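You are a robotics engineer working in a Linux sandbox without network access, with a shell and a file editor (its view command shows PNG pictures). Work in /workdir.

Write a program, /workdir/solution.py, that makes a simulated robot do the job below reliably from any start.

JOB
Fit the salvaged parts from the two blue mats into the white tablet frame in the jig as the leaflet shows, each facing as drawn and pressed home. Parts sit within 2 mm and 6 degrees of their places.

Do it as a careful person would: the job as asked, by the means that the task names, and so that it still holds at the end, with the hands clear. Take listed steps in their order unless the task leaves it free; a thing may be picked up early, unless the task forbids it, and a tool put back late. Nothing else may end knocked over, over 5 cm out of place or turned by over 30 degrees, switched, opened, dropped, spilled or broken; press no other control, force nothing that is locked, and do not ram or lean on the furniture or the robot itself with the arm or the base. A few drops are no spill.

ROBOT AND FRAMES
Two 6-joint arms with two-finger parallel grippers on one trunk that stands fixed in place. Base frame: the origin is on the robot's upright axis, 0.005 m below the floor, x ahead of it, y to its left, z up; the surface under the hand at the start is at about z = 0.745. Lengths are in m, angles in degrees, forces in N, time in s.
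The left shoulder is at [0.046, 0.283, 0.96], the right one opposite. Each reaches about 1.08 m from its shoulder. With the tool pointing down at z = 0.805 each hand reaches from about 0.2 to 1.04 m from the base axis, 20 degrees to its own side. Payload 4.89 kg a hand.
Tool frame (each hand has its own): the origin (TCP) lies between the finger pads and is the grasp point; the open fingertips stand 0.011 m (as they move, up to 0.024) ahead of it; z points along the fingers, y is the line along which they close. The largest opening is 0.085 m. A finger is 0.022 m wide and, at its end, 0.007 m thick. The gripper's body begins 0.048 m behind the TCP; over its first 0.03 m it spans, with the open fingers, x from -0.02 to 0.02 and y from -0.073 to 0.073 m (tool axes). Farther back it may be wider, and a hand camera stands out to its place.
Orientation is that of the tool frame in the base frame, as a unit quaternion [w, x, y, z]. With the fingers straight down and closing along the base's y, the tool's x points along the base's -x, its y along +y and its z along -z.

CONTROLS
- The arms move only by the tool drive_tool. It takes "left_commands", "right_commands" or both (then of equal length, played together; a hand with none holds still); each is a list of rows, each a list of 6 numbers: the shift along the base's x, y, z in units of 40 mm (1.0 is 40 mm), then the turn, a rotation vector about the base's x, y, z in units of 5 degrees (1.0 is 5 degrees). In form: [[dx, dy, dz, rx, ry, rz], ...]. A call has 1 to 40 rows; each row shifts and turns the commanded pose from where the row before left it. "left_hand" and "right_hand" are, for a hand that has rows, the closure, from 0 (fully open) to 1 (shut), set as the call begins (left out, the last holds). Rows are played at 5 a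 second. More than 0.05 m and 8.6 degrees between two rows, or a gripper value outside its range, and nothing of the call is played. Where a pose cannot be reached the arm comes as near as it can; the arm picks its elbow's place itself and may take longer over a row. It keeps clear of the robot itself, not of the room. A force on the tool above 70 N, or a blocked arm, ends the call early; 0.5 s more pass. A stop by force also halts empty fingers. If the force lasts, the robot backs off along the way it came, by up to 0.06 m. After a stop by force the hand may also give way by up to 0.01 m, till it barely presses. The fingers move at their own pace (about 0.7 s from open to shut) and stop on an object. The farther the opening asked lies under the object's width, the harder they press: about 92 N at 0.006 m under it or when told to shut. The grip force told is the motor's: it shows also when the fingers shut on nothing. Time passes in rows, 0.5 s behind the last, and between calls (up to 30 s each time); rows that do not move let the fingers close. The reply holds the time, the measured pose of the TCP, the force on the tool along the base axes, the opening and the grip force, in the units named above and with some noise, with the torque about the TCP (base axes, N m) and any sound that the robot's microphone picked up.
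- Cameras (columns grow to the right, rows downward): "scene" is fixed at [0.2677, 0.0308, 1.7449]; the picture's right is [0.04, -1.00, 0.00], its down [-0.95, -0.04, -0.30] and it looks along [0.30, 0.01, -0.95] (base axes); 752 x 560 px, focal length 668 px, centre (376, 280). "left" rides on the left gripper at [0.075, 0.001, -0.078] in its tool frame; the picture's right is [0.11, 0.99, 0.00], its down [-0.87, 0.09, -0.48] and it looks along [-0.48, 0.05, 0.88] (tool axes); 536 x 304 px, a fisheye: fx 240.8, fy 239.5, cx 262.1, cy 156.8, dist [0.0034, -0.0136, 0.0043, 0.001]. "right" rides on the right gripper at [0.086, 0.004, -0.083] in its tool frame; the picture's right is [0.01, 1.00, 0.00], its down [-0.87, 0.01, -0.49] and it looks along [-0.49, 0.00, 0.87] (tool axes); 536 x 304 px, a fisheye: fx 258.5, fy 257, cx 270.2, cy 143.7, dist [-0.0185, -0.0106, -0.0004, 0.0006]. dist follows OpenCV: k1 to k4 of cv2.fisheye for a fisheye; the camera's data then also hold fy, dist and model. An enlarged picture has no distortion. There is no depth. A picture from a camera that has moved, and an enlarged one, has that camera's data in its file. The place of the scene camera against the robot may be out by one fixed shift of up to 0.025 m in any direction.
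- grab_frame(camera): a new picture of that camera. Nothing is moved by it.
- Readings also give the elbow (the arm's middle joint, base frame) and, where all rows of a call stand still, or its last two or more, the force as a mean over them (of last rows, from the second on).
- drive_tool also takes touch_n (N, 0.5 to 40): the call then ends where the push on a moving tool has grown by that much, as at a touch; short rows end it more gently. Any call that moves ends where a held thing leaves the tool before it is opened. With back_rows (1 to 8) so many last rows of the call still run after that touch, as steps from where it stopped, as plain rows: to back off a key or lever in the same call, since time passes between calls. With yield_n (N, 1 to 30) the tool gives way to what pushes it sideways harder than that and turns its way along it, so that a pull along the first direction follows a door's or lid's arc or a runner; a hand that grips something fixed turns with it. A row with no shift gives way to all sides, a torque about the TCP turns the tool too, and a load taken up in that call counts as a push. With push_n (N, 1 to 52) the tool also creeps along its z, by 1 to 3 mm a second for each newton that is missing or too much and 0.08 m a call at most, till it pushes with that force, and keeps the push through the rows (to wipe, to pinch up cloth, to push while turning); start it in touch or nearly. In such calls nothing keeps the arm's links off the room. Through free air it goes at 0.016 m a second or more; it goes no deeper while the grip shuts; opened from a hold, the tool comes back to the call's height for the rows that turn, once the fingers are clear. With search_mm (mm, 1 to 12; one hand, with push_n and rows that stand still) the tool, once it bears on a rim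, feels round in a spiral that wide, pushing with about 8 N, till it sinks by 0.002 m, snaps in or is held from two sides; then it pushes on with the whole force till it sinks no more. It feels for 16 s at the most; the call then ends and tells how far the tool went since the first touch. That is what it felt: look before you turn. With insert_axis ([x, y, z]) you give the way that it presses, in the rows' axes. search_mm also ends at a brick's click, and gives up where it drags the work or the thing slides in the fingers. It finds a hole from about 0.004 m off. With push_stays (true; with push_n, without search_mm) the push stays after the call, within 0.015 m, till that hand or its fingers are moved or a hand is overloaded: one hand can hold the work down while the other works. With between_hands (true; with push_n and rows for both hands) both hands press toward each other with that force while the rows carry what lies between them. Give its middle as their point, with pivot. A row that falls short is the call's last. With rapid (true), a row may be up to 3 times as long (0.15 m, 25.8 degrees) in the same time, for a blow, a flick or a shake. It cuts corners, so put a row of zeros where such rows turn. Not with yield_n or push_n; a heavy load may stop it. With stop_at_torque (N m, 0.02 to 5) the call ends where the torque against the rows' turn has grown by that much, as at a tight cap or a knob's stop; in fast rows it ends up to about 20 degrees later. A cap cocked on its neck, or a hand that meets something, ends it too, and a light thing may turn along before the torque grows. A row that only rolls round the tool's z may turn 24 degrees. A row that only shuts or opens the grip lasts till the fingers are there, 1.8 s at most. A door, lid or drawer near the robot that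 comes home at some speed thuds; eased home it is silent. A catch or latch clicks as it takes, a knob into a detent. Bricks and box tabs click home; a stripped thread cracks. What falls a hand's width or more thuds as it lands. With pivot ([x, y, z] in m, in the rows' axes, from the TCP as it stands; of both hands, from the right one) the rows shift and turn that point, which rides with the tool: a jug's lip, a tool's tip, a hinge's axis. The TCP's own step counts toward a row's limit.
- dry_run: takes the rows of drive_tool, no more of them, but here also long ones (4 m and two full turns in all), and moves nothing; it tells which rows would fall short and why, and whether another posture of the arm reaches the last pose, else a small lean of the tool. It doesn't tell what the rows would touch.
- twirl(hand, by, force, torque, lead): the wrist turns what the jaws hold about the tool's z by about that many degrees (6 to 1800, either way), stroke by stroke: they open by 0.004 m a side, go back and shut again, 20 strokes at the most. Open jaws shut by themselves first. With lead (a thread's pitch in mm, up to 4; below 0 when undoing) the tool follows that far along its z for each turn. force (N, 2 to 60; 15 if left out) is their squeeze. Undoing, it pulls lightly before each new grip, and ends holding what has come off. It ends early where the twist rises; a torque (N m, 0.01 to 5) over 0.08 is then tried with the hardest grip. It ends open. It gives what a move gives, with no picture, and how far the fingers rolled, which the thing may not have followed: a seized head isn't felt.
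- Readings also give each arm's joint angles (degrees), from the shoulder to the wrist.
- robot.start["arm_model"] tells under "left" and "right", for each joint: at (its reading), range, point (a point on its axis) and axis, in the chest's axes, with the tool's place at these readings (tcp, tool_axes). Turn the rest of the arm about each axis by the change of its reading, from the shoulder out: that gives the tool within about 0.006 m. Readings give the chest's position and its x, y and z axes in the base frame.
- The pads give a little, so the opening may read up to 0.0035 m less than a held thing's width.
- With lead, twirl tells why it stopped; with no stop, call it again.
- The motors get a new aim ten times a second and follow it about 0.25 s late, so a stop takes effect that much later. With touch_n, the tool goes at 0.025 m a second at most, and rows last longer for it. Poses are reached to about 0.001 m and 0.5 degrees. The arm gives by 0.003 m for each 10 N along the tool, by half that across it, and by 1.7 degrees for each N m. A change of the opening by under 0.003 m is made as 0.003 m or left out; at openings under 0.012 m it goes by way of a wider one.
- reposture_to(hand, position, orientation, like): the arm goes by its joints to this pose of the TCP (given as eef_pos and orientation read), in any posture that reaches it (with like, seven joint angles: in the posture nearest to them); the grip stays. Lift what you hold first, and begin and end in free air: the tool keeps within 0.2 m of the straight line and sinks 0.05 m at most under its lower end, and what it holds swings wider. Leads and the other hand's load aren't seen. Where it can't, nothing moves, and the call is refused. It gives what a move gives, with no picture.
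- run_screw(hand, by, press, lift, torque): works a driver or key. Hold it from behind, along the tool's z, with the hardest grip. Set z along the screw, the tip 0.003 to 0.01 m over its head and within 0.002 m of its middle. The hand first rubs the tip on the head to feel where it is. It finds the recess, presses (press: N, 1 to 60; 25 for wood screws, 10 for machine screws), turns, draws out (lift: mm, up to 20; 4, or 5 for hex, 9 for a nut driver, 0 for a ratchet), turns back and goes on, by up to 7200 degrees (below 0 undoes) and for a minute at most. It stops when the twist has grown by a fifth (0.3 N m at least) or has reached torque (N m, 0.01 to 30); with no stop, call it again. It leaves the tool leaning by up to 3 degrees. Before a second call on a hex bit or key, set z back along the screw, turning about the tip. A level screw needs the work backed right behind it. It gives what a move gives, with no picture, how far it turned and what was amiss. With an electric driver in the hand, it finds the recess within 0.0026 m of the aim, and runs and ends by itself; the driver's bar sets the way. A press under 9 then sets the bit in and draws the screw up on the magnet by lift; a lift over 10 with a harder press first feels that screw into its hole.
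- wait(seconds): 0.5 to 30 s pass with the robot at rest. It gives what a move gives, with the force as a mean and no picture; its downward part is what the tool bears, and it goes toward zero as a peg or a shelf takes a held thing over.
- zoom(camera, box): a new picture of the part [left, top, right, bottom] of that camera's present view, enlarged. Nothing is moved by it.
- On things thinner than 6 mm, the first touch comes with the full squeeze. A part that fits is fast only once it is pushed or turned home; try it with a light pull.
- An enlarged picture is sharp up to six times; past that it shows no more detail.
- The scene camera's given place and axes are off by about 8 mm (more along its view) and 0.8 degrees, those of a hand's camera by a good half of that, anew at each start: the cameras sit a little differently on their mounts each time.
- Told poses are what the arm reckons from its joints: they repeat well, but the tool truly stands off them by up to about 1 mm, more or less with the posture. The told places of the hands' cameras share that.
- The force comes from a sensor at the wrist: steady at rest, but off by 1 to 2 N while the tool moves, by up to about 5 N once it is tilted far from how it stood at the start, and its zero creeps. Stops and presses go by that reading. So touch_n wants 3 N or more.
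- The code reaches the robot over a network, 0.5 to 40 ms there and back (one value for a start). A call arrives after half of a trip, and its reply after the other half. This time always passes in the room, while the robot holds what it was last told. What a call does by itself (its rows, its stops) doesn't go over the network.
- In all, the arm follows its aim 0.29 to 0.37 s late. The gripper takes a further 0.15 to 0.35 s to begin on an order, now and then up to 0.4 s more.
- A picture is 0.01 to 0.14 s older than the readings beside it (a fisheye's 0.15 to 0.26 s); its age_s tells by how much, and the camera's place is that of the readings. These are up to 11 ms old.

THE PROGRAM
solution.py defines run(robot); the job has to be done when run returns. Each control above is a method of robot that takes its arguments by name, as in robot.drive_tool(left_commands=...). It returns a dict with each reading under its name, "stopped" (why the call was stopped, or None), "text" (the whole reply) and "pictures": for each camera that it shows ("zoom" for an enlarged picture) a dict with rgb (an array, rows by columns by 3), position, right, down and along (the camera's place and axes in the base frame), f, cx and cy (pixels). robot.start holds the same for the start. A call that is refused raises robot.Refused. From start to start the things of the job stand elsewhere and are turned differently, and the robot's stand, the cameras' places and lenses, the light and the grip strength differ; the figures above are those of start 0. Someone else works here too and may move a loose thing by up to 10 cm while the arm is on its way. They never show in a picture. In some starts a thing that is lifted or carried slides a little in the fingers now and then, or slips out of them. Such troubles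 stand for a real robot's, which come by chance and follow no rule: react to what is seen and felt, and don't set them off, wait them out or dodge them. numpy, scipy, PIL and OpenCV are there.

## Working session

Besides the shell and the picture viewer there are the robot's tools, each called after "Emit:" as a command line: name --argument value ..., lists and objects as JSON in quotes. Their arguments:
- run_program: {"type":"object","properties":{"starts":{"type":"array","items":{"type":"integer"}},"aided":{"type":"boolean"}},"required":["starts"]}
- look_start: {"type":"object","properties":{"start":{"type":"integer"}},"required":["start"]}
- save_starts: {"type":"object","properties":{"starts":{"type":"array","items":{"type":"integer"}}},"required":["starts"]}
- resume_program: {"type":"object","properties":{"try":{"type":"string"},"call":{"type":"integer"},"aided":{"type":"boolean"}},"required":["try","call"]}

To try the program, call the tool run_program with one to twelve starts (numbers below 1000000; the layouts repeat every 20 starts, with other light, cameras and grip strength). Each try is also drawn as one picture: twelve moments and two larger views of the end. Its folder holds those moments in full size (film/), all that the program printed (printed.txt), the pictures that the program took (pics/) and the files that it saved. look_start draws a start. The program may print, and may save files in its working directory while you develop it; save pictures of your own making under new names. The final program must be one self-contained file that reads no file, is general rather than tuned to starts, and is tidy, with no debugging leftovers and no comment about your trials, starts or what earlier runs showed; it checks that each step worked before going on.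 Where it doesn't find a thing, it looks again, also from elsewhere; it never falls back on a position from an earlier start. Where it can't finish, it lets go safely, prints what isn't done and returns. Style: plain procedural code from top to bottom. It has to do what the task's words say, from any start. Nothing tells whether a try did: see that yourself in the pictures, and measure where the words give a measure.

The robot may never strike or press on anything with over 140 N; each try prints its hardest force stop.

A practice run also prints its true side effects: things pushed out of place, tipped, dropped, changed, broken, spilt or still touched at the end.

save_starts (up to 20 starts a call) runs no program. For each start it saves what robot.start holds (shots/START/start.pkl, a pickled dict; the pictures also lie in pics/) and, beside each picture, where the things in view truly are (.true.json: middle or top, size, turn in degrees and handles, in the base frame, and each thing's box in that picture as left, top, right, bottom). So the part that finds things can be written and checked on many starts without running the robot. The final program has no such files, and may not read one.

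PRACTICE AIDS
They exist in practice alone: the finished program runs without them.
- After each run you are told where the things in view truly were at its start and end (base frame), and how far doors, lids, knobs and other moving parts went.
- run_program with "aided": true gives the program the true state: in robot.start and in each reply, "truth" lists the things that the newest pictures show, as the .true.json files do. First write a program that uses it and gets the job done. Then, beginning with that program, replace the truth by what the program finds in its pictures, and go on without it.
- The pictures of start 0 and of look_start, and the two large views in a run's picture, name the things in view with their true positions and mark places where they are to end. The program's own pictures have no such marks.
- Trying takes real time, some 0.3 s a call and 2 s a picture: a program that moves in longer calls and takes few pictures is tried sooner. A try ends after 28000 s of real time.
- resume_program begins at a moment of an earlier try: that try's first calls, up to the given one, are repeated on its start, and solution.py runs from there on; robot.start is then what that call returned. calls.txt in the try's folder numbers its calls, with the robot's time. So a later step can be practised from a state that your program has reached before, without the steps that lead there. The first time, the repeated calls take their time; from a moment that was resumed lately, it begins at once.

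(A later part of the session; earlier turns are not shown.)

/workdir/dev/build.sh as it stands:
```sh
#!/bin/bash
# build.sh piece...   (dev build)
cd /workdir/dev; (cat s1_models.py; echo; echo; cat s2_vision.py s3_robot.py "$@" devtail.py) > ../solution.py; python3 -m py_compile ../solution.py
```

Emit:
run_program --starts '[141,127,155,151,154]' --aided true

```text
start 141: the program ran to its end; ended at 2823 s after 1554 calls; force stops 0; side effects: none; picture: runs/028_start141/film.png
truly, at the start (base frame, m): flat tablet battery middle [0.715, 0.561, 0.757], turned -103.0 degrees; flat tablet battery middle [0.707, 0.466, 0.757], turned -79.0 degrees; black tablet speaker middle [0.521, 0.514, 0.757], turned -86.0 degrees; black tablet speaker middle [0.8, -0.007, 0.756], turned -9.0 degrees; green main board middle [0.599, 0.515, 0.757], turned 121.0 degrees; teal charging board middle [0.517, 0.569, 0.756], turned 154.0 degrees; long shield can middle [0.73, -0.017, 0.755], turned 66.0 degrees; square shield can middle [0.747, -0.068, 0.755], turned 117.0 degrees; orange flex link middle [0.662, -0.034, 0.755], turned -109.0 degrees; white headphone jack middle [0.592, -0.045, 0.757], turned 112.0 degrees; gold aerial block middle [0.75, -0.13, 0.756], turned -80.0 degrees; camera module middle [0.675, -0.119, 0.757], turned -79.0 degrees; red buzzer motor middle [0.605, -0.118, 0.756], turned -79.0 degrees; narrow blue board middle [0.817, -0.095, 0.755], turned -96.0 degrees; grey side key middle [0.517, 0.455, 0.757], turned -90.0 degrees; white battery middle [0.655, -0.37, 0.757], turned -84.0 degrees
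truly, at the end (base frame, m): flat tablet battery middle [0.717, 0.218, 0.759], turned -83.0 degrees; flat tablet battery middle [0.726, 0.138, 0.759], turned -83.0 degrees; black tablet speaker middle [0.675, 0.272, 0.759], turned -83.0 degrees; black tablet speaker middle [0.707, 0.074, 0.759], turned -83.0 degrees; green main board middle [0.645, 0.181, 0.759], turned -83.0 degrees; teal charging board middle [0.657, 0.09, 0.758], turned -84.0 degrees; long shield can middle [0.641, 0.218, 0.761], turned 97.0 degrees; square shield can middle [0.645, 0.181, 0.761], turned 97.0 degrees; orange flex link middle [0.653, 0.117, 0.762], turned 98.0 degrees; white headphone jack middle [0.631, 0.268, 0.76], turned -83.0 degrees; gold aerial block middle [0.72, 0.269, 0.759], turned 97.0 degrees; camera module middle [0.754, 0.279, 0.76], turned -83.0 degrees; red buzzer motor middle [0.751, 0.079, 0.759], turned -173.0 degrees; narrow blue board middle [0.779, 0.091, 0.758], turned -82.0 degrees; grey side key middle [0.518, 0.454, 0.757], turned -91.0 degrees; blue charging lead middle [0.546, 0.679, 0.745]

start 127: the program ran to its end; ended at 5436 s after 2200 calls; force stops 1, the hardest at 70 N; side effects: none; picture: runs/028_start127/film.png
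truly, at the start (base frame, m): flat tablet battery middle [0.654, -0.104, 0.744], turned 129.0 degrees; flat tablet battery middle [0.684, -0.21, 0.744], turned 122.0 degrees; black tablet speaker middle [0.634, 0.431, 0.746], turned -27.0 degrees; black tablet speaker middle [0.504, -0.205, 0.745], turned -51.0 degrees; green main board middle [0.576, -0.194, 0.744], turned -69.0 degrees; teal charging board middle [0.479, -0.153, 0.744], turned -165.0 degrees; long shield can middle [0.558, 0.431, 0.744], turned 88.0 degrees; square shield can middle [0.561, 0.374, 0.744], turned -86.0 degrees; orange flex link middle [0.486, 0.423, 0.744], turned -88.0 degrees; white headphone jack middle [0.418, 0.422, 0.746], turned -102.0 degrees; gold aerial block middle [0.636, 0.335, 0.745], turned 151.0 degrees; camera module middle [0.49, 0.333, 0.746], turned 78.0 degrees; red buzzer motor middle [0.427, 0.346, 0.746], turned -87.0 degrees; narrow blue board middle [0.564, 0.308, 0.745], turned -159.0 degrees; grey side key middle [0.519, -0.271, 0.745], turned 106.0 degrees; blue parts mat middle [0.524, 0.372, 0.737], turned -88.0 degrees
truly, at the end (base frame, m): flat tablet battery middle [0.654, -0.104, 0.744], turned 129.0 degrees; flat tablet battery middle [0.684, -0.21, 0.744], turned 122.0 degrees; black tablet speaker middle [0.635, 0.43, 0.746], turned -27.0 degrees; black tablet speaker middle [0.504, -0.205, 0.745], turned -51.0 degrees; green main board middle [0.558, 0.063, 0.749], turned -50.0 degrees; teal charging board middle [0.619, -0.012, 0.75], turned -51.0 degrees; long shield can middle [0.533, 0.093, 0.752], turned -70.0 degrees; square shield can middle [0.558, 0.063, 0.751], turned 39.0 degrees; orange flex link middle [0.601, 0.01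, 0.753], turned -52.0 degrees; white headphone jack middle [0.496, 0.131, 0.748], turned -51.0 degrees; gold aerial block middle [0.637, 0.334, 0.745], turned 151.0 degrees; camera module middle [0.63, 0.132, 0.752], turned 142.0 degrees; red buzzer motor middle [0.427, 0.346, 0.746], turned -87.0 degrees; narrow blue board middle [0.568, 0.289, 0.737], turned 168.0 degrees; grey side key middle [0.519, -0.271, 0.745], turned 106.0 degrees; blue charging lead middle [0.465, 0.602, 0.735]

start 155: the program ran to its end; ended at 4098 s after 2200 calls; force stops 0; side effects: none; picture: runs/028_start155/film.png
truly, at the start (base frame, m): flat tablet battery middle [0.658, 0.499, 0.759], turned 85.0 degrees; flat tablet battery middle [0.681, 0.4, 0.759], turned -87.0 degrees; black tablet speaker middle [0.482, 0.489, 0.759], turned 120.0 degrees; black tablet speaker middle [0.718, -0.196, 0.759], turned -29.0 degrees; green main board middle [0.565, 0.433, 0.759], turned -97.0 degrees; teal charging board middle [0.488, 0.429, 0.758], turned -2.0 degrees; long shield can middle [0.667, -0.153, 0.758], turned 42.0 degrees; square shield can middle [0.631, -0.21, 0.758], turned 33.0 degrees; orange flex link middle [0.595, -0.13, 0.758], turned -112.0 degrees; white headphone jack middle [0.54, -0.1, 0.759], turned 52.0 degrees; gold aerial block middle [0.607, -0.258, 0.758], turned 85.0 degrees; camera module middle [0.56, -0.208, 0.76], turned 49.0 degrees; red buzzer motor middle [0.511, -0.171, 0.759], turned 53.0 degrees; narrow blue board middle [0.675, -0.276, 0.758], turned -117.0 degrees; grey side key middle [0.5, 0.363, 0.759], turned -102.0 degrees; blue parts mat middle [0.605, -0.19, 0.751], turned -117.0 degrees
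truly, at the end (base frame, m): flat tablet battery middle [0.653, 0.146, 0.764], turned -102.0 degrees; flat tablet battery middle [0.684, 0.399, 0.759], turned -87.0 degrees; black tablet speaker middle [0.631, 0.208, 0.764], turned 76.0 degrees; black tablet speaker middle [0.593, 0.02, 0.764], turned -104.0 degrees; green main board middle [0.574, 0.137, 0.765], turned -104.0 degrees; teal charging board middle [0.553, 0.05, 0.764], turned -103.0 degrees; long shield can middle [0.583, 0.171, 0.767], turned -104.0 degrees; square shield can middle [0.574, 0.137, 0.767], turned -101.0 degrees; orange flex link middle [0.56, 0.076, 0.767], turned 77.0 degrees; white headphone jack middle [0.59, 0.219, 0.766], turned -104.0 degrees; gold aerial block middle [0.671, 0.19, 0.763], turned 77.0 degrees; camera module middle [0.705, 0.188, 0.763], turned -14.0 degrees; red buzzer motor middle [0.635, 0.01, 0.763], turned -104.0 degrees; narrow blue board middle [0.664, 0.01, 0.761], turned -104.0 degrees; grey side key middle [0.69, 0.212, 0.763], turned -103.0 degrees; white battery middle [0.545, -0.436, 0.759], turned -86.0 degrees

start 151: the program ran to its end; ended at 3100 s after 1540 calls; force stops 0; side effects: none; picture: runs/028_start151/film.png
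truly, at the start (base frame, m): flat tablet battery middle [0.59, 0.574, 0.745], turned -100.0 degrees; flat tablet battery middle [0.618, 0.487, 0.745], turned 109.0 degrees; black tablet speaker middle [0.411, 0.532, 0.746], turned -47.0 degrees; black tablet speaker middle [0.725, -0.063, 0.746], turned -8.0 degrees; green main board middle [0.505, 0.488, 0.745], turned 75.0 degrees; teal charging board middle [0.426, 0.468, 0.745], turned -168.0 degrees; long shield can middle [0.654, -0.039, 0.744], turned -129.0 degrees; square shield can middle [0.649, -0.106, 0.744], turned -118.0 degrees; orange flex link middle [0.581, -0.048, 0.744], turned -91.0 degrees; white headphone jack middle [0.522, -0.04, 0.746], turned -96.0 degrees; gold aerial block middle [0.641, -0.163, 0.745], turned -96.0 degrees; camera module middle [0.573, -0.132, 0.746], turned -111.0 degrees; red buzzer motor middle [0.509, -0.115, 0.746], turned -110.0 degrees; narrow blue board middle [0.712, -0.157, 0.745], turned 89.0 degrees; grey side key middle [0.443, 0.412, 0.746], turned 139.0 degrees; blue parts mat middle [0.613, -0.099, 0.738], turned -96.0 degrees
truly, at the end (base frame, m): flat tablet battery middle [0.638, 0.119, 0.748], turned -83.0 degrees; flat tablet battery middle [0.629, 0.2, 0.748], turned -83.0 degrees; black tablet speaker middle [0.618, 0.053, 0.749], turned 97.0 degrees; black tablet speaker middle [0.586, 0.256, 0.749], turned -83.0 degrees; green main board middle [0.556, 0.163, 0.748], turned -83.0 degrees; teal charging board middle [0.567, 0.069, 0.748], turned -83.0 degrees; long shield can middle [0.551, 0.2, 0.751], turned -83.0 degrees; square shield can middle [0.556, 0.163, 0.751], turned 97.0 degrees; orange flex link middle [0.564, 0.097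, 0.751], turned 97.0 degrees; white headphone jack middle [0.539, 0.159, 0.751], turned -83.0 degrees; gold aerial block middle [0.632, 0.252, 0.748], turned 98.0 degrees; camera module middle [0.667, 0.262, 0.749], turned -83.0 degrees; red buzzer motor middle [0.664, 0.058, 0.749], turned 96.0 degrees; narrow blue board middle [0.692, 0.07, 0.748], turned -83.0 degrees; grey side key middle [0.643, 0.281, 0.749], turned 96.0 degrees; blue parts mat middle [0.531, 0.503, 0.738], turned -72.0 degrees

start 154: the program ran to its end; ended at 3361 s after 1750 calls; force stops 0; side effects: none; picture: runs/028_start154/film.png
truly, at the start (base frame, m): flat tablet battery middle [0.772, 0.464, 0.758], turned -120.0 degrees; flat tablet battery middle [0.758, 0.35, 0.758], turned 62.0 degrees; black tablet speaker middle [0.582, 0.504, 0.758], turned 101.0 degrees; black tablet speaker middle [0.571, 0.439, 0.758], turned 108.0 degrees; green main board middle [0.657, 0.423, 0.758], turned -83.0 degrees; teal charging board middle [0.819, -0.172, 0.757], turned 83.0 degrees; long shield can middle [0.743, -0.174, 0.756], turned 112.0 degrees; square shield can middle [0.742, -0.234, 0.756], turned 107.0 degrees; orange flex link middle [0.676, -0.187, 0.756], turned -84.0 degrees; white headphone jack middle [0.604, -0.186, 0.758], turned 93.0 degrees; gold aerial block middle [0.751, -0.294, 0.757], turned -86.0 degrees; camera module middle [0.676, -0.277, 0.758], turned -99.0 degrees; red buzzer motor middle [0.612, -0.264, 0.758], turned 82.0 degrees; narrow blue board middle [0.824, -0.271, 0.757], turned 90.0 degrees; grey side key middle [0.558, 0.371, 0.758], turned -99.0 degrees; blue parts mat middle [0.681, 0.418, 0.75], turned -99.0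 degrees
truly, at the end (base frame, m): flat tablet battery middle [0.736, 0.044, 0.763], turned -53.0 degrees; flat tablet battery middle [0.683, 0.114, 0.762], turned -53.0 degrees; black tablet speaker middle [0.752, -0.026, 0.763], turned 127.0 degrees; black tablet speaker middle [0.614, 0.142, 0.761], turned 127.0 degrees; green main board middle [0.636, 0.041, 0.761], turned -53.0 degrees; teal charging board middle [0.697, -0.039, 0.761], turned -53.0 degrees; long shield can middle [0.612, 0.073, 0.763], turned 128.0 degrees; square shield can middle [0.636, 0.041, 0.763], turned -53.0 degrees; orange flex link middle [0.679, -0.015, 0.764], turned -56.0 degrees; white headphone jack middle [0.576, 0.114, 0.76], turned -53.0 degrees; gold aerial block middle [0.659, 0.164, 0.761], turned -53.0 degrees; camera module middle [0.685, 0.191, 0.763], turned -143.0 degrees; red buzzer motor middle [0.791, 0.003, 0.764], turned -142.0 degrees; narrow blue board middle [0.811, 0.029, 0.764], turned -52.0 degrees; grey side key middle [0.653, 0.196, 0.762], turned -53.0 degrees; blue charging lead middle [0.567, 0.645, 0.746]
```

```bash
cd /workdir/dev; python3 sm.py ../runs/028_start141 ../runs/028_start151 | cut -c1-140 | awk '{ if ($0 ~ /^    /) {n++; if (n<=7) print} else {n=0; print}}'
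```

```text
../runs/028_start141
espot:flex 0.547 
  55 chargi l g16/3.6 DROP e{8° -32,-68,4 e1} 
    83 l0>seat(25,-0,180,25 c21) g16/0.1 L3.1 *snap P25 
 115 main   l g19/3.2 DROP e{0° -164,-84,-12 e1} 
    141 l0>seat(-51,0,180,0 c6) g13/4.1 L2.0 *snap P25 
 173 square r g13/2.4 DROP e{0° 132,-15,-1 e0} 
    201 l0>seat(0,0,0,0 c7) g0/-1.6 w-7.6 MISS e{0° 132,-15,-1 e0} 
    214 l0>seat(0,0,0,0 c17) g16/1.9 L1.4 *snap P8 
 243 long   l g19/2.7 DROP e{16° 176,3,-5 e1} 
    269 l0>seat(-10,0,0,25 c15) g16/-0.1 L2.1 *snap P14 
 299 flex   l g15/5.2 DROP e{179° 97,-62,4 e0} 
    325 SLIDE e{166° 101,-41,4 e1} 
    336 l2>bay(-8,0,180,0 c23) g64/0.7 w-9.0 MISS e{4° 103,-36,2 e0} 
    353 l0>seat(0,13,90,0 c16) g3/-0.6 w-7.1 MISS e{5° 93,-28,2 e1} 
    366 l0>seat(-25,0,0,25 c24) g14/-1.7 F0.97(2.2,1.2,-0.2) *snap L0.5 
 389 headph l g43/4.4 DROP e{none} 
    415 l2>bay(0,0,180,0 c12) g0/3.3 w-6.6 MISS ee{none} 
    436 l2>bay(0,0,180,0 c13) g44/3.9 e{180° -0,15,3 e0} 
    454 TIP2 g15/-1.3 e{0° -14,17,3 e1} 
    477 l0>seat(0,0,180,0 c7) g46/3.2 L1.9 *snap P38 
 510 side   l q0.39 GONE ee{0° -300,-142,0 e456} 
    527 l0>seat(-0,-10,90,25 c23) g62/-1.4 w-2.6 MISS e{0° -300,-142,0 e453} 
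    544 l0>seat(-0,-15,90,25 c22) g63/-1.0 w-2.6 MISS e{0° -300,-142,0 e450} 
    561 l0>seat(-0,-10,90,25 c26) g63/-1.5 w-2.6 MISS e{0° -300,-142,0 e455} 
    577 SLIDE e{0° -300,-142,0 e457} 
    588 l0>seat(-0,-3,90,25 c19) g24/-1.3 w-2.6 MISS e{0° -300,-142,0 e450} 
    604 l0>seat(-0,-12,90,25 c19) g63/-0.6 w-2.6 MISS e{0° -300,-142,0 e454} 
    621 l0>seat(-0,-10,90,25 c26) g62/-0.9 w-2.6 MISS e{0° -300,-142,0 e448} 
 914 camera l g15/4.3 DROP e{180° 45,4,3 e1} 
    940 l2>bay(0,0,180,0 c16) g36/1.8 e{180° 0,15,3 e0} 
    959 TIP2 g20/-0.0 e{0° -19,14,3 e1} 
    982 l0>seat(0,0,0,0 c7) g16/4.6 F0.52(1.8,-1.4,0.2) FA h1.0(1.1,0.1) L0.7 *snap P12 
1014 aerial l g18/3.1 DROP e{0° -2,26,2 e1} 
    1040 l0>seat(0,0,0,0 c7) g18/2.3 L1.3 *snap P13 
1070 buzzer l g14/3.8 DROP e{0° 172,-27,-7 e1} 
    1096 l0>seat(0,0,0,0 c8) g14/4.1 L0.8 *snap P15 
1125 narrow r q0.59 q0.56 t5.2 g17/9.2 DROP e{0° 277,79,-7 e1} 
    1155 r0>bay(-0,-10,90,0 c20) g13/2.7 e{0° 0,15,2 e1} 
    1175 l0>seat(0,0,90,0 c8) g18/5.1 h0.4(-0.2,-0.6) L0.5 *snap P14 
1206 speake l g18/3.7 DROP e{0° -331,-127,-6 e0} 
    1234 l0>seat(0,0,0,0 c6) g14/3.8 L1.6 P53 flat0.2 
1277 speake r g18/3.8 DROP e{14° 156,38,-8 e0} 
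    1305 l0>seat(2,0,0,0 c15) g16/4.3 L2.1 P50 flat0.1 
1348 batter l g13/3.5 DROP e{0° -200,39,-11 e0} 
    1374 l0>seat(-0,-24,90,0 c14) g2/-0.3 w-7.4 MISS e{0° -199,37,-11 e1} 
    1387 l0>seat(0,0,90,0 c10) g1/0.1 w-7.0 MISS e{0° -201,38,-11 e1} 
    1400 l0>seat(-0,-18,90,25 c45) g5/-4.2 w-8.5 MISS e{0° -204,38,-11 e1} 
    1417 SLIDE e{0° -193,21,-11 e1} 
    1428 l0>seat(0,0,90,0 c7) g19/3.3 L3.0 P52 flat0.3 
1472 batter l g14/2.8 DROP e{2° -86,28,7 e0} 
    1498 l0>seat(0,0,90,0 c8) g14/5.0 L3.8 P54 flat0.3 real 2618.688 cpu 551.667 
../runs/028_start151
e
  57 chargi l g16/3.0 DROP e{19° -76,-95,2 e1} 
    83 l0>seat(-0,-8,90,25 c13) g15/-1.2 h0.8(-0.2,-1.1) L2.3 *snap P38 
 117 main   l g16/3.8 DROP e{15° -145,-32,0 e0} 
    143 l0>seat(0,0,0,0 c21) g14/5.9 L2.3 *snap P27 
 175 square r g16/3.1 DROP e{0° 212,-8,-8 e1} 
    204 l0>seat(0,0,0,0 c7) g14/1.5 L0.8 *snap P24 
 237 long   l g16/2.5 DROP e{0° 181,15,-8 e1} 
    264 l0>seat(-0,-9,90,0 c15) g17/1.2 L1.2 *snap P24 
 297 flex   l g16/4.8 DROP exS0.45 eS0.51 eS0.65 eS0.60 eS0.05 S0.16 S0.14 S0.00 S0.10 S0.31 e{49° 138,-52,3 e3} 
    415 l0>seat(-0,-4,90,25 c26) g1/-2.3 w-6.6 MISS ee{0° 172,-67,-8 e0} 
    438 l0>seat(8,-0,180,0 c13) g17/2.1 *snap L0.3 
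 462 headph l g45/3.6 DROP eeS0.14 S0.14 S0.00 S0.32 S0.24 S0.28 S0.17 S0.00 S0.00 S0.00 S0.28 S0.29 S0.16 S0.32 S0.00 S0.34 eS0.28 S0.00 S0
    658 l2>bay(10,-0,180,25 c38) g56/-4.4 w-9.5 MISS e{90° -2,-77,5 e102} 
    671 l2>bay(-10,0,0,25 c40) g19/-4.2 w-9.5 MISS e{90° -2,-77,5 e102} 
    684 l2>bay(-10,0,0,25 c51) g24/-4.4 w-9.5 MISS e{90° -2,-77,5 e102} 
    697 SLIDE e{90° -1,-76,5 e102} 
    708 l2>bay(-10,0,0,25 c36) g21/-4.0 w-9.5 MISS e{90° -1,-76,5 e102} 
    721 l2>bay(-10,0,0,25 c49) g64/-4.5 w-9.5 MISS e{90° -1,-76,5 e102} 
    734 l2>bay(-10,0,0,25 c58) g18/-4.6 w-9.5 MISS e{90° -1,-76,5 e102} 
 953 side   l g71/3.9 DROP e{0° -183,-29,-11 e1} 
    975 l0>seat(0,0,90,0 c6) g71/3.7 L4.6 *snap P4 
 998 camera l g17/4.2 DROP e{0° -11,-4,3 e1} 
    1024 l0>seat(0,0,0,0 c6) g16/4.3 L1.0 *snap P18 
1054 aerial l g16/3.4 DROP e{0° 184,2,-8 e0} 
    1081 l0>bay(-0,-8,90,0 c17) g15/2.0 e{0° 0,16,2 e1} 
    1101 l0>seat(0,0,0,0 c6) g17/4.5 L4.5 *snap P12 
1131 buzzer l g17/4.2 DROP e{0° 138,-2,1 e1} 
    1157 l0>seat(0,0,0,0 c7) g16/4.3 L1.5 *snap P25 
1188 narrow l g16/3.3 DROP e{0° 321,60,-1 e0} 
    1215 r0>seat(0,0,90,0 c8) g16/3.4 L2.5 *snap P20 
1246 speake l g18/3.4 DROP e{0° 11,20,3 e0} 
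    1272 l0>seat(0,0,0,0 c6) g15/4.3 L1.7 P58 flat0.1 
1315 speake l g17/3.4 DROP e{0° -266,-117,-6 e0} 
    1341 l0>seat(8,-0,180,25 c13) g14/0.3 F0.00(0.0,-0.0,0.0) FA L3.9 P48 flat0.3 
1388 batter l g19/3.3 DROP e{11° -159,32,-0 e0} 
    1414 l0>seat(0,0,90,0 c8) g15/6.0 L4.1 P51 flat0.3 
1457 batter l g19/4.0 DROP e{13° -167,23,-5 e0} 
    1483 l0>seat(0,0,90,0 c21) g15/3.2 L2.1 P56 flat0.5 real 3249.943 cpu 877.872 
```

```bash
cd /workdir/dev && wc -l s1*.py s2*.py s3*.py s4_survey.py s5_task.py x8.py devtail.py build.sh && cat s1*.py
```

```text
   94 s1_models.py
  361 s2_vision.py
  178 s3_robot.py
  254 s4_survey.py
  477 s5_task.py
   33 x8.py
   58 devtail.py
    3 build.sh
 1458 total
"""Fit the salvaged parts from the two blue mats into the tablet frame, in the leaflet's order.

Lengths are in mm and angles in degrees. A pose is a 4 x 4 matrix into the base frame.
"""
import itertools
from types import SimpleNamespace

import cv2
import numpy as np
from scipy.optimize import least_squares
from scipy.spatial.transform import Rotation

# ---------------------------------------------------------------- what the things look like

WHITE, BEIGE, STEEL, SILVER = (200, 200, 196), (165, 163, 142), (128, 130, 134), (175, 175, 170)
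GREY, DARK, BLACK = (125, 122, 120), (62, 62, 64), (45, 45, 47)
GOLD, BRASS, YELLOW, ORANGE = (195, 155, 70), (130, 105, 52), (205, 155, 45), (175, 98, 58)
RED, GREEN, TEAL, NAVY, LENS = (115, 40, 38), (55, 110, 62), (45, 105, 112), (45, 72, 100), (25, 30, 65)
CREAM, IVORY, GILT = (185, 183, 162), (175, 173, 165), (190, 150, 70)
SHINY = (SILVER, GILT)


def mirrored(x, y, dx, dy, *rest):
    """The same patch at x +- dx and y +- dy."""
    return [(x + a, y + b, *rest) for a in {-dx, dx} for b in {-dy, dy}]


# A drawing lists patches (x, y, width, length, corner radius, height, colour) in painting order,
# the outline first, facing as in the leaflet's view from above. The true size is measured.
DRAWINGS = {
    "frame": [
        (0, 0, 246, 168, 10, 0, WHITE), (-0.6, 19.08, 160.9, 113.9, 1, 0, STEEL),
        *[(x, y, 48.1, 8.15, 0, 0, CREAM) for x in (-41, 41) for y in (-12, 20, 52)],
        (-13, -57, 120, 28, 7, 0, BEIGE), (82, -57, 40, 20, 6, 0, BEIGE),
        (-102, -16, 20, 40, 6, 0, BEIGE), (104, -8, 20, 40, 6, 0, BEIGE),
        (-103, -61, 16, 9.6, 4, 0, BEIGE), (-93, 30, 12, 24, 4.5, 0, BEIGE),
        (-99, 66, 11, 11, 4, 0, BEIGE), (96, 68, 26, 10, 4, 0, BEIGE), (104, 38, 13, 13, 4.5, 0, BEIGE),
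        (88.86, -35.9, 7.65, 7.65, 1, 0, DARK), (-114.56, 17.93, 2.6, 11.95, 0, 0, DARK),
        (-112.04, -43.9, 5.65, 3.68, 0, 0, DARK)],
    "main board": [
        (0, 0, 120, 28, 1, 1.6, GREEN), (33.25, 2.6, 11.8, 5.7, 0, 2.4, SILVER),
        (27, -5.5, 12.2, 5.7, 0, 2.4, SILVER), (39.1, -6.6, 5, 4.3, 0, 2.4, SILVER),
        *mirrored(-38, 0, 11.9, 7.9, 5.4, 5.4, 0, 3.8, WHITE),
        *mirrored(0, 0, 7.9, 7.9, 5.4, 5.4, 0, 3.8, WHITE),
        *mirrored(51, 0, 3.7, 5.7, 3.8, 3.8, 0, 3.8, WHITE),
        (-38, 0, 26.8, 18.8, 0, 2.8, GOLD), (-38, 0, 25.2, 17.2, 0, 2.8, DARK),
        (0, 0, 18.8, 18.8, 0, 2.8, GOLD), (0, 0, 17.2, 17.2, 0, 2.8, DARK), (51, 0, 8, 12, 0, 2.8, WHITE)],
    "charging board": [
        (0, 0, 40, 20, 1, 1.6, TEAL),
        *[(x, y, size, size, size / 2, 1.6, colour) for size, colour in ((3.6, GOLD), (1.7, BLACK))
          for x, y in ((12.4, 7.3), (-12.4, 7.3), (-12.4, -7.3))],
        (-0.8, -3.1, 10.2, 4.9, 0, 2.5, DARK), (8.5, -6.6, 8.4, 6.6, 1, 2.5, SILVER), (-12, 0, 8, 12, 0, 2.8, WHITE)],
    "long shield can": [(0, 0, 26, 18, 1, 2.6, SILVER)],
    "square shield can": [(0, 0, 18, 18, 1, 2.6, SILVER)],
    "flex link": [
        (0, 0, 40, 9, 0, 2.4, ORANGE), *mirrored(0, 0, 16, 0, 8, 12, 0, 2.9, ORANGE),
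        *mirrored(0, 0, 16, 0, 6.1, 10.1, 0, 3, SILVER)],
    "headphone jack": [
        (0, 0, 16, 9.5, 0.5, 5.25, IVORY), (-6.4, 0, 2.8, 8.4, 0, 5.3, BLACK),
        *[(x, 0, 1.5, 8, 0, 5.3, GILT) for x in (-2, 2, 5.5)]],
    "side key": [(0, 0, 4.2, 21, 1.2, 5.4, GREY)],
    "camera module": [(0, 0, 10.6, 10.6, 0.3, 4.9, SILVER), (0, 0, 8.8, 8.8, 4.4, 6, BLACK),
                      (0, 0, 4.4, 4.4, 2.2, 6.2, LENS)],
    "aerial block": [
        (0, 0, 12, 24, 1, 3.6, BRASS), (-3.5, 0.5, 2.1, 20, 0, 3.6, GILT), (0, 0, 2.1, 21, 0, 3.6, GILT),
        (3.5, -0.5, 2.1, 20, 0, 3.6, GILT), (-1.75, 9.5, 5.6, 2, 0, 3.6, GILT), (1.75, -9.5, 5.6, 2, 0, 3.6, GILT)],
    "buzzer motor": [(0, 0, 13, 13, 1.5, 3.6, RED), (0, 0, 10, 10, 5, 5.25, SILVER)],
    "narrow board": [
        (0, 0, 26, 10, 1, 1.5, NAVY), (-2.7, -1.2, 9.6, 4.4, 0, 2.4, SILVER),
        (-3.65, 3, 1.4, 2.3, 0, 1.9, GOLD), (8, 0, 6, 6, 0, 2.65, WHITE)],
    "speaker": [
        (0, 0, 20, 40, 2, 5, BLACK), *mirrored(0, 0, 4, 16, 3.1, 3.1, 0, 5, GOLD),
        (0, 0, 13.1, 24, 4, 5, GREY), (0, 0, 10.6, 21.1, 3, 5, DARK)],
    "battery": [
        (0, 0, 56, 100, 2, 4, WHITE), (0, 5, 46, 70, 1, 4, DARK), (0, -45, 56, 10, 0, 4, YELLOW),
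        *mirrored(0, -45.5, 12, 0, 6, 5, 0, 4, (225, 195, 110))],
}

TOP, SIDE, BACK = range(3)


def faces_of(name):
    """Drawings of a part with its top up, on its side and on its back; the long parts do not tumble."""
    drawing = DRAWINGS[name]
    _, _, width, depth, _, body, colour = drawing[0]
    short, long = sorted((width, depth))
    height = max(patch[5] for patch in drawing)
    if long > 60:
        return [drawing]
    if name == "flex link":
        return [drawing, mirrored(0, 0, 16, 0, 8, 3, 0, 12, ORANGE), drawing[:3]]
    if name.endswith("board"):
        body, colour = 2.4, BLACK
    return [drawing, [(0, 0, long, body, 0, short, colour)], [(0, 0, long, short, 1, height, colour)]]
```

```bash
cd /workdir/dev && cat s2*.py
```

```text
# ---------------------------------------------------------------- geometry

inverse = np.linalg.inv
length = np.linalg.norm


def pose_of(position=(0, 0, 0), yaw=0, pitch=0, roll=0):
    pose = np.eye(4)
    pose[:3, :3] = Rotation.from_euler("ZYX", [yaw, pitch, roll], degrees=True).as_matrix()
    pose[:3, 3] = position
    return pose


def nudged(pose, change):
    """The pose shifted and turned in its own axes by (x, y, z, yaw, pitch, roll)."""
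    return pose @ pose_of(change[:3], *change[3:6])


def angles_of(pose):
    return Rotation.from_matrix(pose[:3, :3]).as_euler("ZYX", degrees=True)


def raised(pose, height):
    return pose_of((0, 0, height)) @ pose


def level(pose, height=0):
    return pose_of(pose[:3, 3] + (0, 0, height), angles_of(pose)[0])


def turn_between(pose, other):
    return Rotation.from_matrix(other[:3, :3] @ pose[:3, :3].T).as_rotvec(degrees=True)


def carry(pose, points):
    return np.asarray(points, float) @ pose[:3, :3].T + pose[:3, 3]


def wrapped(angle, period=360):
    return (angle + period / 2) % period - period / 2


def best_of(matches):
    """Of tuples that begin with a score, the one that scores highest."""
    return max(matches, key=lambda match: match[0])


def tip_reach(opening):
    """How far the fingertips stand ahead of the TCP: they swing on links."""
    return np.sqrt(57.15 ** 2 - (opening / 2 - 6) ** 2) - 33.15


def outside_by(patch, points):
    """Signed distance of the points from a patch's border."""
    x, y, width, depth, radius = patch[:5]
    gap = np.abs(points[..., :2] - (x, y)) - (width / 2 - radius, depth / 2 - radius)
    return length(np.maximum(gap, 0), axis=-1) + np.minimum(gap.max(axis=-1), 0) - radius


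def patch_at(shapes, points):
    """Index of the patch that shows at each point, -1 for none."""
    index = np.full(len(points), -1)
    for i, shape in enumerate(shapes):
        index[outside_by(shape, points) < 0] = i
    return index


def border_of(shape, spacing):
    """Points on a patch's border, and the outward normals there."""
    x, y, width, depth, radius, height = shape
    if np.isclose(2 * radius, width):
        turn = np.linspace(0, 2 * np.pi, int(np.pi * width / spacing) + 4, endpoint=False)
        normals = np.c_[np.cos(turn), np.sin(turn), 0 * turn]
        return (x, y, height) + radius * normals, normals
    points, normals = [], []
    for nx, ny in ((1, 0), (-1, 0), (0, 1), (0, -1)):
        half = max((depth if nx else width) / 2 - max(radius, 0.5), 0)
        count = int(2 * half / spacing) + 1
        for along in ((np.arange(count) + 0.5) / count * 2 - 1) * half:
            points.append((x + nx * width / 2 + ny * along, y + ny * depth / 2 + nx * along, height))
            normals.append((nx, ny, 0))
    return np.array(points), np.array(normals, float)


def build_model(drawing, scale, rough=False):
    """A drawing as edge points (with normal, colour step and drop) and as coloured spots.

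    A rough model also counts edges that run into the foot of their side face.
    """
    shapes = np.array([patch[:6] for patch in drawing], float) * scale
    colours = np.array([patch[6] for patch in drawing], float)
    shiny = np.array([patch[6] in SHINY for patch in drawing])
    size = 2 * (np.abs(shapes[:, :2]) + shapes[:, 2:4] / 2).max(axis=0)
    spacing = np.clip(size.max() / 70, 0.4, 1.5)
    edges = []
    for i, shape in enumerate(shapes):
        points, normals = border_of(shape, spacing)
        inner, outer = patch_at(shapes, points - 0.1 * normals), patch_at(shapes, points + 0.3 * normals)
        drop = shape[5] - np.where(outer < 0, 0, shapes[outer, 5])
        step = np.where(outer[:, None] < 0, 0, colours[i] - colours[outer])
        keep = (inner == i) & (outer < i) & (drop >= 0) & np.where(outer < 0, drop > 0, step.any(axis=1))
        step /= np.maximum(length(step, axis=1, keepdims=True), 1)
        step[shiny[i] | shiny[outer]] = 0
        edges.append(np.c_[points, normals, step, drop][keep])
    feet = edges[0] * (1, 1, 0, 1, 1, 1, 0, 0, 0, -1)
    edges = np.vstack(edges + [feet])
    spots = np.array(list(itertools.product(np.linspace(-0.46, 0.46, 24), repeat=2))) * size
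    owner = patch_at(shapes, spots)
    spots, owner = np.c_[spots, shapes[owner, 5]][owner >= 0], owner[owner >= 0]
    corners = np.array([(-1, -1, 0), (1, -1, 0), (1, 1, 0), (-1, 1, 0)]) * np.r_[size / 2, 0]
    return SimpleNamespace(size=size, height=shapes[:, 5].max(), corners=corners, spacing=spacing, rough=rough,
                           points=edges[:, :3], normals=edges[:, 3:6], steps=edges[:, 6:9], drops=edges[:, 9],
                           spots=spots, colours=colours[owner])


# ---------------------------------------------------------------- seeing

FAINT, LIKELY, GOOD, FOUND, SURE = 0.3, 0.45, 0.62, 0.68, 0.8  # how well a model matches a view


def to_pixels(lens, camera, points):
    local = carry(inverse(camera), points)
    flat = local[..., :2] / np.maximum(local[..., 2:], 1e-3)
    if lens.get("model") == "fisheye":
        radius = np.maximum(length(flat, axis=-1, keepdims=True), 1e-9)
        angle = np.arctan(radius)
        flat = flat / radius * angle * np.polyval([*lens["dist"][::-1], 1], angle ** 2)
    return flat * (lens["f"], lens.get("fy", lens["f"])) + (lens["cx"] - 0.5, lens["cy"] - 0.5)


def colours_at(view, points):
    """The picture's colours at a two-dimensional array of points."""
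    pixels = to_pixels(view.lens, view.camera, points).astype(np.float32)
    return cv2.remap(view.image, pixels, None, cv2.INTER_LINEAR, borderMode=cv2.BORDER_REPLICATE)


def pixel_size(view, point):
    return length(point - view.camera[:3, 3]) / view.lens["f"]


def in_sight(view, points):
    """Which points are in the picture and not behind one of the view's blocking boxes."""
    pixels = to_pixels(view.lens, view.camera, points)
    seen = ((pixels > 3) & (pixels < np.array(view.image.shape[1::-1]) - 4)).all(axis=-1)
    for pose, low, high in view.blockers:
        eye = carry(inverse(pose), view.camera[:3, 3])
        ray = carry(inverse(pose), points) - eye + 1e-9
        a, b = (np.array(low) - eye) / ray, (np.array(high) - eye) / ray
        enter, leave = np.minimum(a, b).max(axis=-1), np.maximum(a, b).min(axis=-1)
        seen &= (enter > leave) | (enter > 1) | (leave < 0)
    return seen


def gripper_boxes(tool, opening):
    """The fingers and the body as boxes in the hand's upright axes."""
    tip, inner = -tip_reach(opening), opening / 2
    boxes = [(tool, (-22, -inner - 45, tip + 40), (22, -inner + 2, 120)),
             (tool, (-22, inner - 2, tip + 40), (22, inner + 45, 120)), (tool, (-38, -45, 45), (38, 45, 150))]
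    for side in (-1, 1):
        boxes.append((tool, (-11.5, side * (inner + 0.3), tip), (11.5, side * (inner + 9), tip + 42)))
        boxes.append((tool, (-9, side * (inner + 7), tip + 1), (9, side * (inner + 20), tip + 42)))
    return boxes


def along_sight(view, pose, rise):
    """The pose shifted along the view's line of sight till it is so much higher."""
    ray = (pose - view.camera)[:3, 3]
    return pose_of(ray * rise / ray[2]) @ pose


def without(view, things, headroom=0.5):
    """The view with what lies behind these (model, pose) pairs counted as hidden."""
    boxes = [(pose, (*(-model.size / 2 - 1.5), -2), (*(model.size / 2 + 1.5), model.height + headroom))
             for model, pose in things]
    return SimpleNamespace(**{**vars(view), "blockers": view.blockers + boxes})


def clean_edges(view, model, pose):
    """The edge points that show clearly, and the room round each up to the other edge of its side face."""
    to_eye = carry(inverse(pose), view.camera[:3, 3]) - model.points
    face = np.abs(model.drops) * (to_eye * model.normals).sum(axis=1) / to_eye[:, 2]
    clear = (face > 1) | ((face < 0.25) | model.rough) & (model.drops >= 0)
    index = np.flatnonzero(in_sight(view, carry(pose, model.points)) & clear)
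    return index, np.where(face > 1, face / 2, np.inf)[index]


def measure_edges(view, model, pose, span):
    """Seek each edge within the span: the indices found, where they are, and how many were sought."""
    index, room = clean_edges(view, model, pose)
    if not len(index):
        return index, np.zeros((0, 3)), 0
    points, normals, steps = model.points[index], model.normals[index], model.steps[index]
    pixel = pixel_size(view, pose[:3, 3])
    count = max(int(2 * span / pixel), 4)
    offsets = np.arange(-count, count + 1) * pixel / 2
    lines = points[:, None] + offsets[:, None] * normals[:, None]
    sideways = np.cross(normals, (0, 0, model.spacing))[:, None]
    profile = np.mean([colours_at(view, carry(pose, lines + k * sideways)) for k in np.linspace(-0.5, 0.5, 5)], axis=0)
    slope = cv2.Sobel(cv2.GaussianBlur(profile, (7, 1), 1.2), -1, 1, 0, ksize=1)
    slope /= profile.mean(axis=(1, 2), keepdims=True) + 30
    strength = np.where(steps.any(axis=1)[:, None], -(slope * steps[:, None]).sum(axis=2), length(slope, axis=2))
    before, middle, after = strength[:, :-2], strength[:, 1:-1], strength[:, 2:]
    peaks = np.where((middle > before) & (middle >= after) & (middle > 0.025), middle, 0)
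    away = offsets[1:-1] / np.minimum(room, offsets[-1])[:, None]
    peaks *= np.exp(-away ** 2) * (np.abs(away) < 1)
    best = peaks.argmax(axis=1)
    at = np.arange(len(index)), best
    bend = np.minimum(before[at] - 2 * middle[at] + after[at], -1e-9)
    offset = offsets[best + 1] + pixel / 4 * (before[at] - after[at]) / bend
    found = peaks[at] > 0
    return index[found], carry(pose, points + offset[:, None] * normals)[found], len(index)


def edge_errors(model, pose, eye, index, seen, scale=1.0):
    """How far the lines of sight through the seen points pass from the model's edges."""
    back = inverse(pose)
    eye = carry(back, eye)
    rays, points = carry(back, seen) - eye, model.points[index] * scale
    hits = eye + rays * ((points[:, 2] - eye[2]) / rays[:, 2])[:, None]
    return ((hits - points) * model.normals[index]).sum(axis=1)


def softened(errors, width):
    """Errors for a least-squares fit in which those beyond the width hardly count."""
    return np.sign(errors) * np.sqrt(np.log1p((errors / width) ** 2))


def fit_pose(views, model, guess, freedom, spans=(1.5, 0.8, 0.5)):
    """Fit the model's edges to the views. Freedom tells how far each of the six values may be out.

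    Returns the pose and the share of the edges that were seen where it has them.
    """
    freedom, change, share = np.array(freedom, float), np.zeros(6), 0.0
    for span in spans:
        found = [(view.camera[:3, 3], *measure_edges(view, model, nudged(guess, change * freedom), span))
                 for view in views]
        if sum(len(index) for _, index, _, _ in found) < 12:
            return guess, 0.0

        def errors(change):
            pose = nudged(guess, change * freedom)
            return np.concatenate([edge_errors(model, pose, eye, index, seen) for eye, index, seen, _ in found])

        change = least_squares(lambda c: np.r_[0.4 * softened(errors(c), span / 4), c], change,
                               x_scale="jac", ftol=1e-4).x
        near = max(0.25, 0.7 * max(pixel_size(view, guess[:3, 3]) for view in views))
        share = np.sum(np.abs(errors(change)) < near) / sum(sought for *_, sought in found)
    return nudged(guess, change * freedom), share


def colour_error(view, model, pose):
    """How unlike the drawing's colours those at this pose are; brightness counts little."""
    spots = carry(pose, model.spots)
    seen = in_sight(view, spots)
    if seen.mean() < 0.3:
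        return np.inf
    ratio = np.log((colours_at(view, spots[None, seen])[0] + 25) / (model.colours[seen] + 25))
    light = ratio.mean(axis=1)
    tint = length(ratio - light[:, None], axis=1).mean()
    tint += 4 * max(tint - 0.12 - np.log(model.colours + 25).std(axis=1).mean(), 0)
    return tint + 0.3 * np.abs(light - np.median(light)).mean() + 0.5 * max(abs(np.median(light)) - 0.35, 0)


def ground_grid(centre, radius, cell):
    """A level square of points round the centre; rows run along y, columns along x."""
    steps = np.arange(-int(radius / cell), int(radius / cell) + 1) * cell
    x, y = np.meshgrid(steps, steps)
    return np.dstack([x, y, 0 * x]) + centre


def edge_features(view, grid, cell):
    """For each cell the direction of the brightness step, and the line of any colour step."""
    shrink = cell / pixel_size(view, grid.mean(axis=(0, 1)))
    smooth = SimpleNamespace(**{**vars(view), "image": cv2.GaussianBlur(view.image, (0, 0), 0.4 * shrink)})
    image = np.log(colours_at(smooth, grid) + 30)
    gx, gy = cv2.Sobel(image, -1, 1, 0) / 8, cv2.Sobel(image, -1, 0, 1) / 8
    power = (gx ** 2 + gy ** 2).mean(axis=2)
    power = (power + cv2.GaussianBlur(power, (0, 0), 1.5)) / 2 + 0.025 ** 2
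    features = np.dstack([gx.mean(axis=2) / np.sqrt(power), gy.mean(axis=2) / np.sqrt(power),
                          (gx ** 2 - gy ** 2).mean(axis=2) / power, (2 * gx * gy).mean(axis=2) / power])
    return (features * in_sight(view, grid)[..., None]).astype(np.float32)


def candidates(view, model, guess, radius, turn=180, count=4):
    """The level poses within the radius and turn of the guess whose edges match best."""
    centre, eye = guess[:3, 3], view.camera[:3, 3]
    reach = length(model.size) / 2
    cell = max(np.clip(reach / 45, 0.35, 2.5), 0.8 * pixel_size(view, centre), radius / 300)
    half = int((reach + model.height) / cell) + 2
    grid = ground_grid(centre, radius + (half + 1) * cell, cell)
    features = edge_features(view, grid, cell)
    yaws = angles_of(guess)[0] + np.linspace(-turn, turn, 2 * int(np.radians(turn) * reach / cell / 2.5) + 3)
    sign = np.where(np.abs(model.steps.sum(axis=1)) > 1.5, -np.sign(model.steps.sum(axis=1)), 0)
    best, best_yaw, upper = -np.inf, 0, model.drops >= 0
    for yaw in yaws:
        pose = pose_of(centre, yaw)
        rays = carry(pose, model.points) - eye
        cells = (eye + rays * ((centre[2] - eye[2]) / rays[:, 2:]) - centre) / cell + half
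        column, row = np.clip(np.rint(cells[:, :2]).astype(int), 0, 2 * half).T
        nx, ny, _ = pose[:3, :3] @ model.normals.T
        template = np.zeros((2 * half + 1, 2 * half + 1, 4), np.float32)
        wanted = np.c_[sign * nx, sign * ny, (sign == 0) * (nx ** 2 - ny ** 2), (sign == 0) * 2 * nx * ny]
        np.add.at(template, (row[upper], column[upper]), wanted[upper])
        score = cv2.matchTemplate(features, template, cv2.TM_CCORR) / upper.sum()
        best_yaw, best = np.where(score > best, yaw, best_yaw), np.maximum(score, best)
    places, poses = grid[half:-half, half:-half], []
    for _ in range(count):
        at = np.unravel_index(best.argmax(), best.shape)
        if best[at] > 0.15:
            poses.append(pose_of(places[at], best_yaw[at]))
        best[length(places - places[at], axis=2) < max(0.3 * model.size.min(), 2)] = 0
    return poses


def recognise(view, model, guess, radius, turn=180, heights=(0,)):
    """How well (up to 1) and where the thing shows best within the radius and turn of the guess."""
    best = 0.0, guess
    for height in heights:
        poses = candidates(view, model, raised(guess, height), radius, turn)
        if poses and turn == 180:
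            poses.append(nudged(poses[0], (0, 0, 0, 180)))
        for pose in poses:
            pose, share = fit_pose([view], model, pose, (3, 3, 2, 5, 1, 1))
            quality = share - 0.5 * colour_error(view, model, pose)
            if quality > best[0]:
                best = quality, pose
        if best[0] > SURE:
            break
    return best


def triangulate(views, poses, model):
    """The first of the poses, shifted to where the lines of sight to the thing's top cross."""
    top = (0, 0, model.points[model.drops >= 0, 2].mean())
    points = [carry(pose, top) for pose in poses]
    rays = [point - view.camera[:3, 3] for view, point in zip(views, points)]
    across = [np.eye(3) - np.outer(ray, ray) / (ray @ ray) for ray in rays]
    crossing = np.linalg.solve(sum(across), sum(matrix @ point for matrix, point in zip(across, points)))
    return pose_of(crossing - points[0]) @ poses[0]


def settle(views, model, sighting):
    """How well and where the thing fits all the views; its height and tilt are sought along the first line of sight."""
    wide, matches = 1.5 + model.size.max() / 25, []
    for height in range(-8, 17, 4):
        pose, share = fit_pose(views, model, along_sight(views[0], sighting, height), (3, 3, 6, 5, 15, 15),
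                               (wide, wide, wide / 2, 1, 0.5))
        matches.append((share - 0.5 * np.median([colour_error(view, model, pose) for view in views]), pose))
    quality, pose = best_of(matches)
    if np.ptp(carry(pose, model.corners)[:, 2]) < 2.8:
        pose = level(nudged(pose, (0, 0, model.height)), -model.height)
    return quality, pose


def dimple_contrast(view, model, pose):
    """How strongly small spots stand out from the grain on the thing's upper face."""
    grid = ground_grid((0, 0, model.height), 0.37 * model.size.min(), 0.15)
    image = cv2.GaussianBlur(np.log(colours_at(view, carry(pose, grid)).mean(axis=2) + 25), (0, 0), 2.5)
    xx, yy, xy = (cv2.Sobel(image, -1, *order)[6:-6, 6:-6] for order in ((2, 0), (0, 2), (1, 1)))
    roundness = np.abs(xx + yy) - np.hypot(xx - yy, 2 * xy)
    return roundness.max() / (np.median(np.abs(xx + yy)) + 0.001)
```

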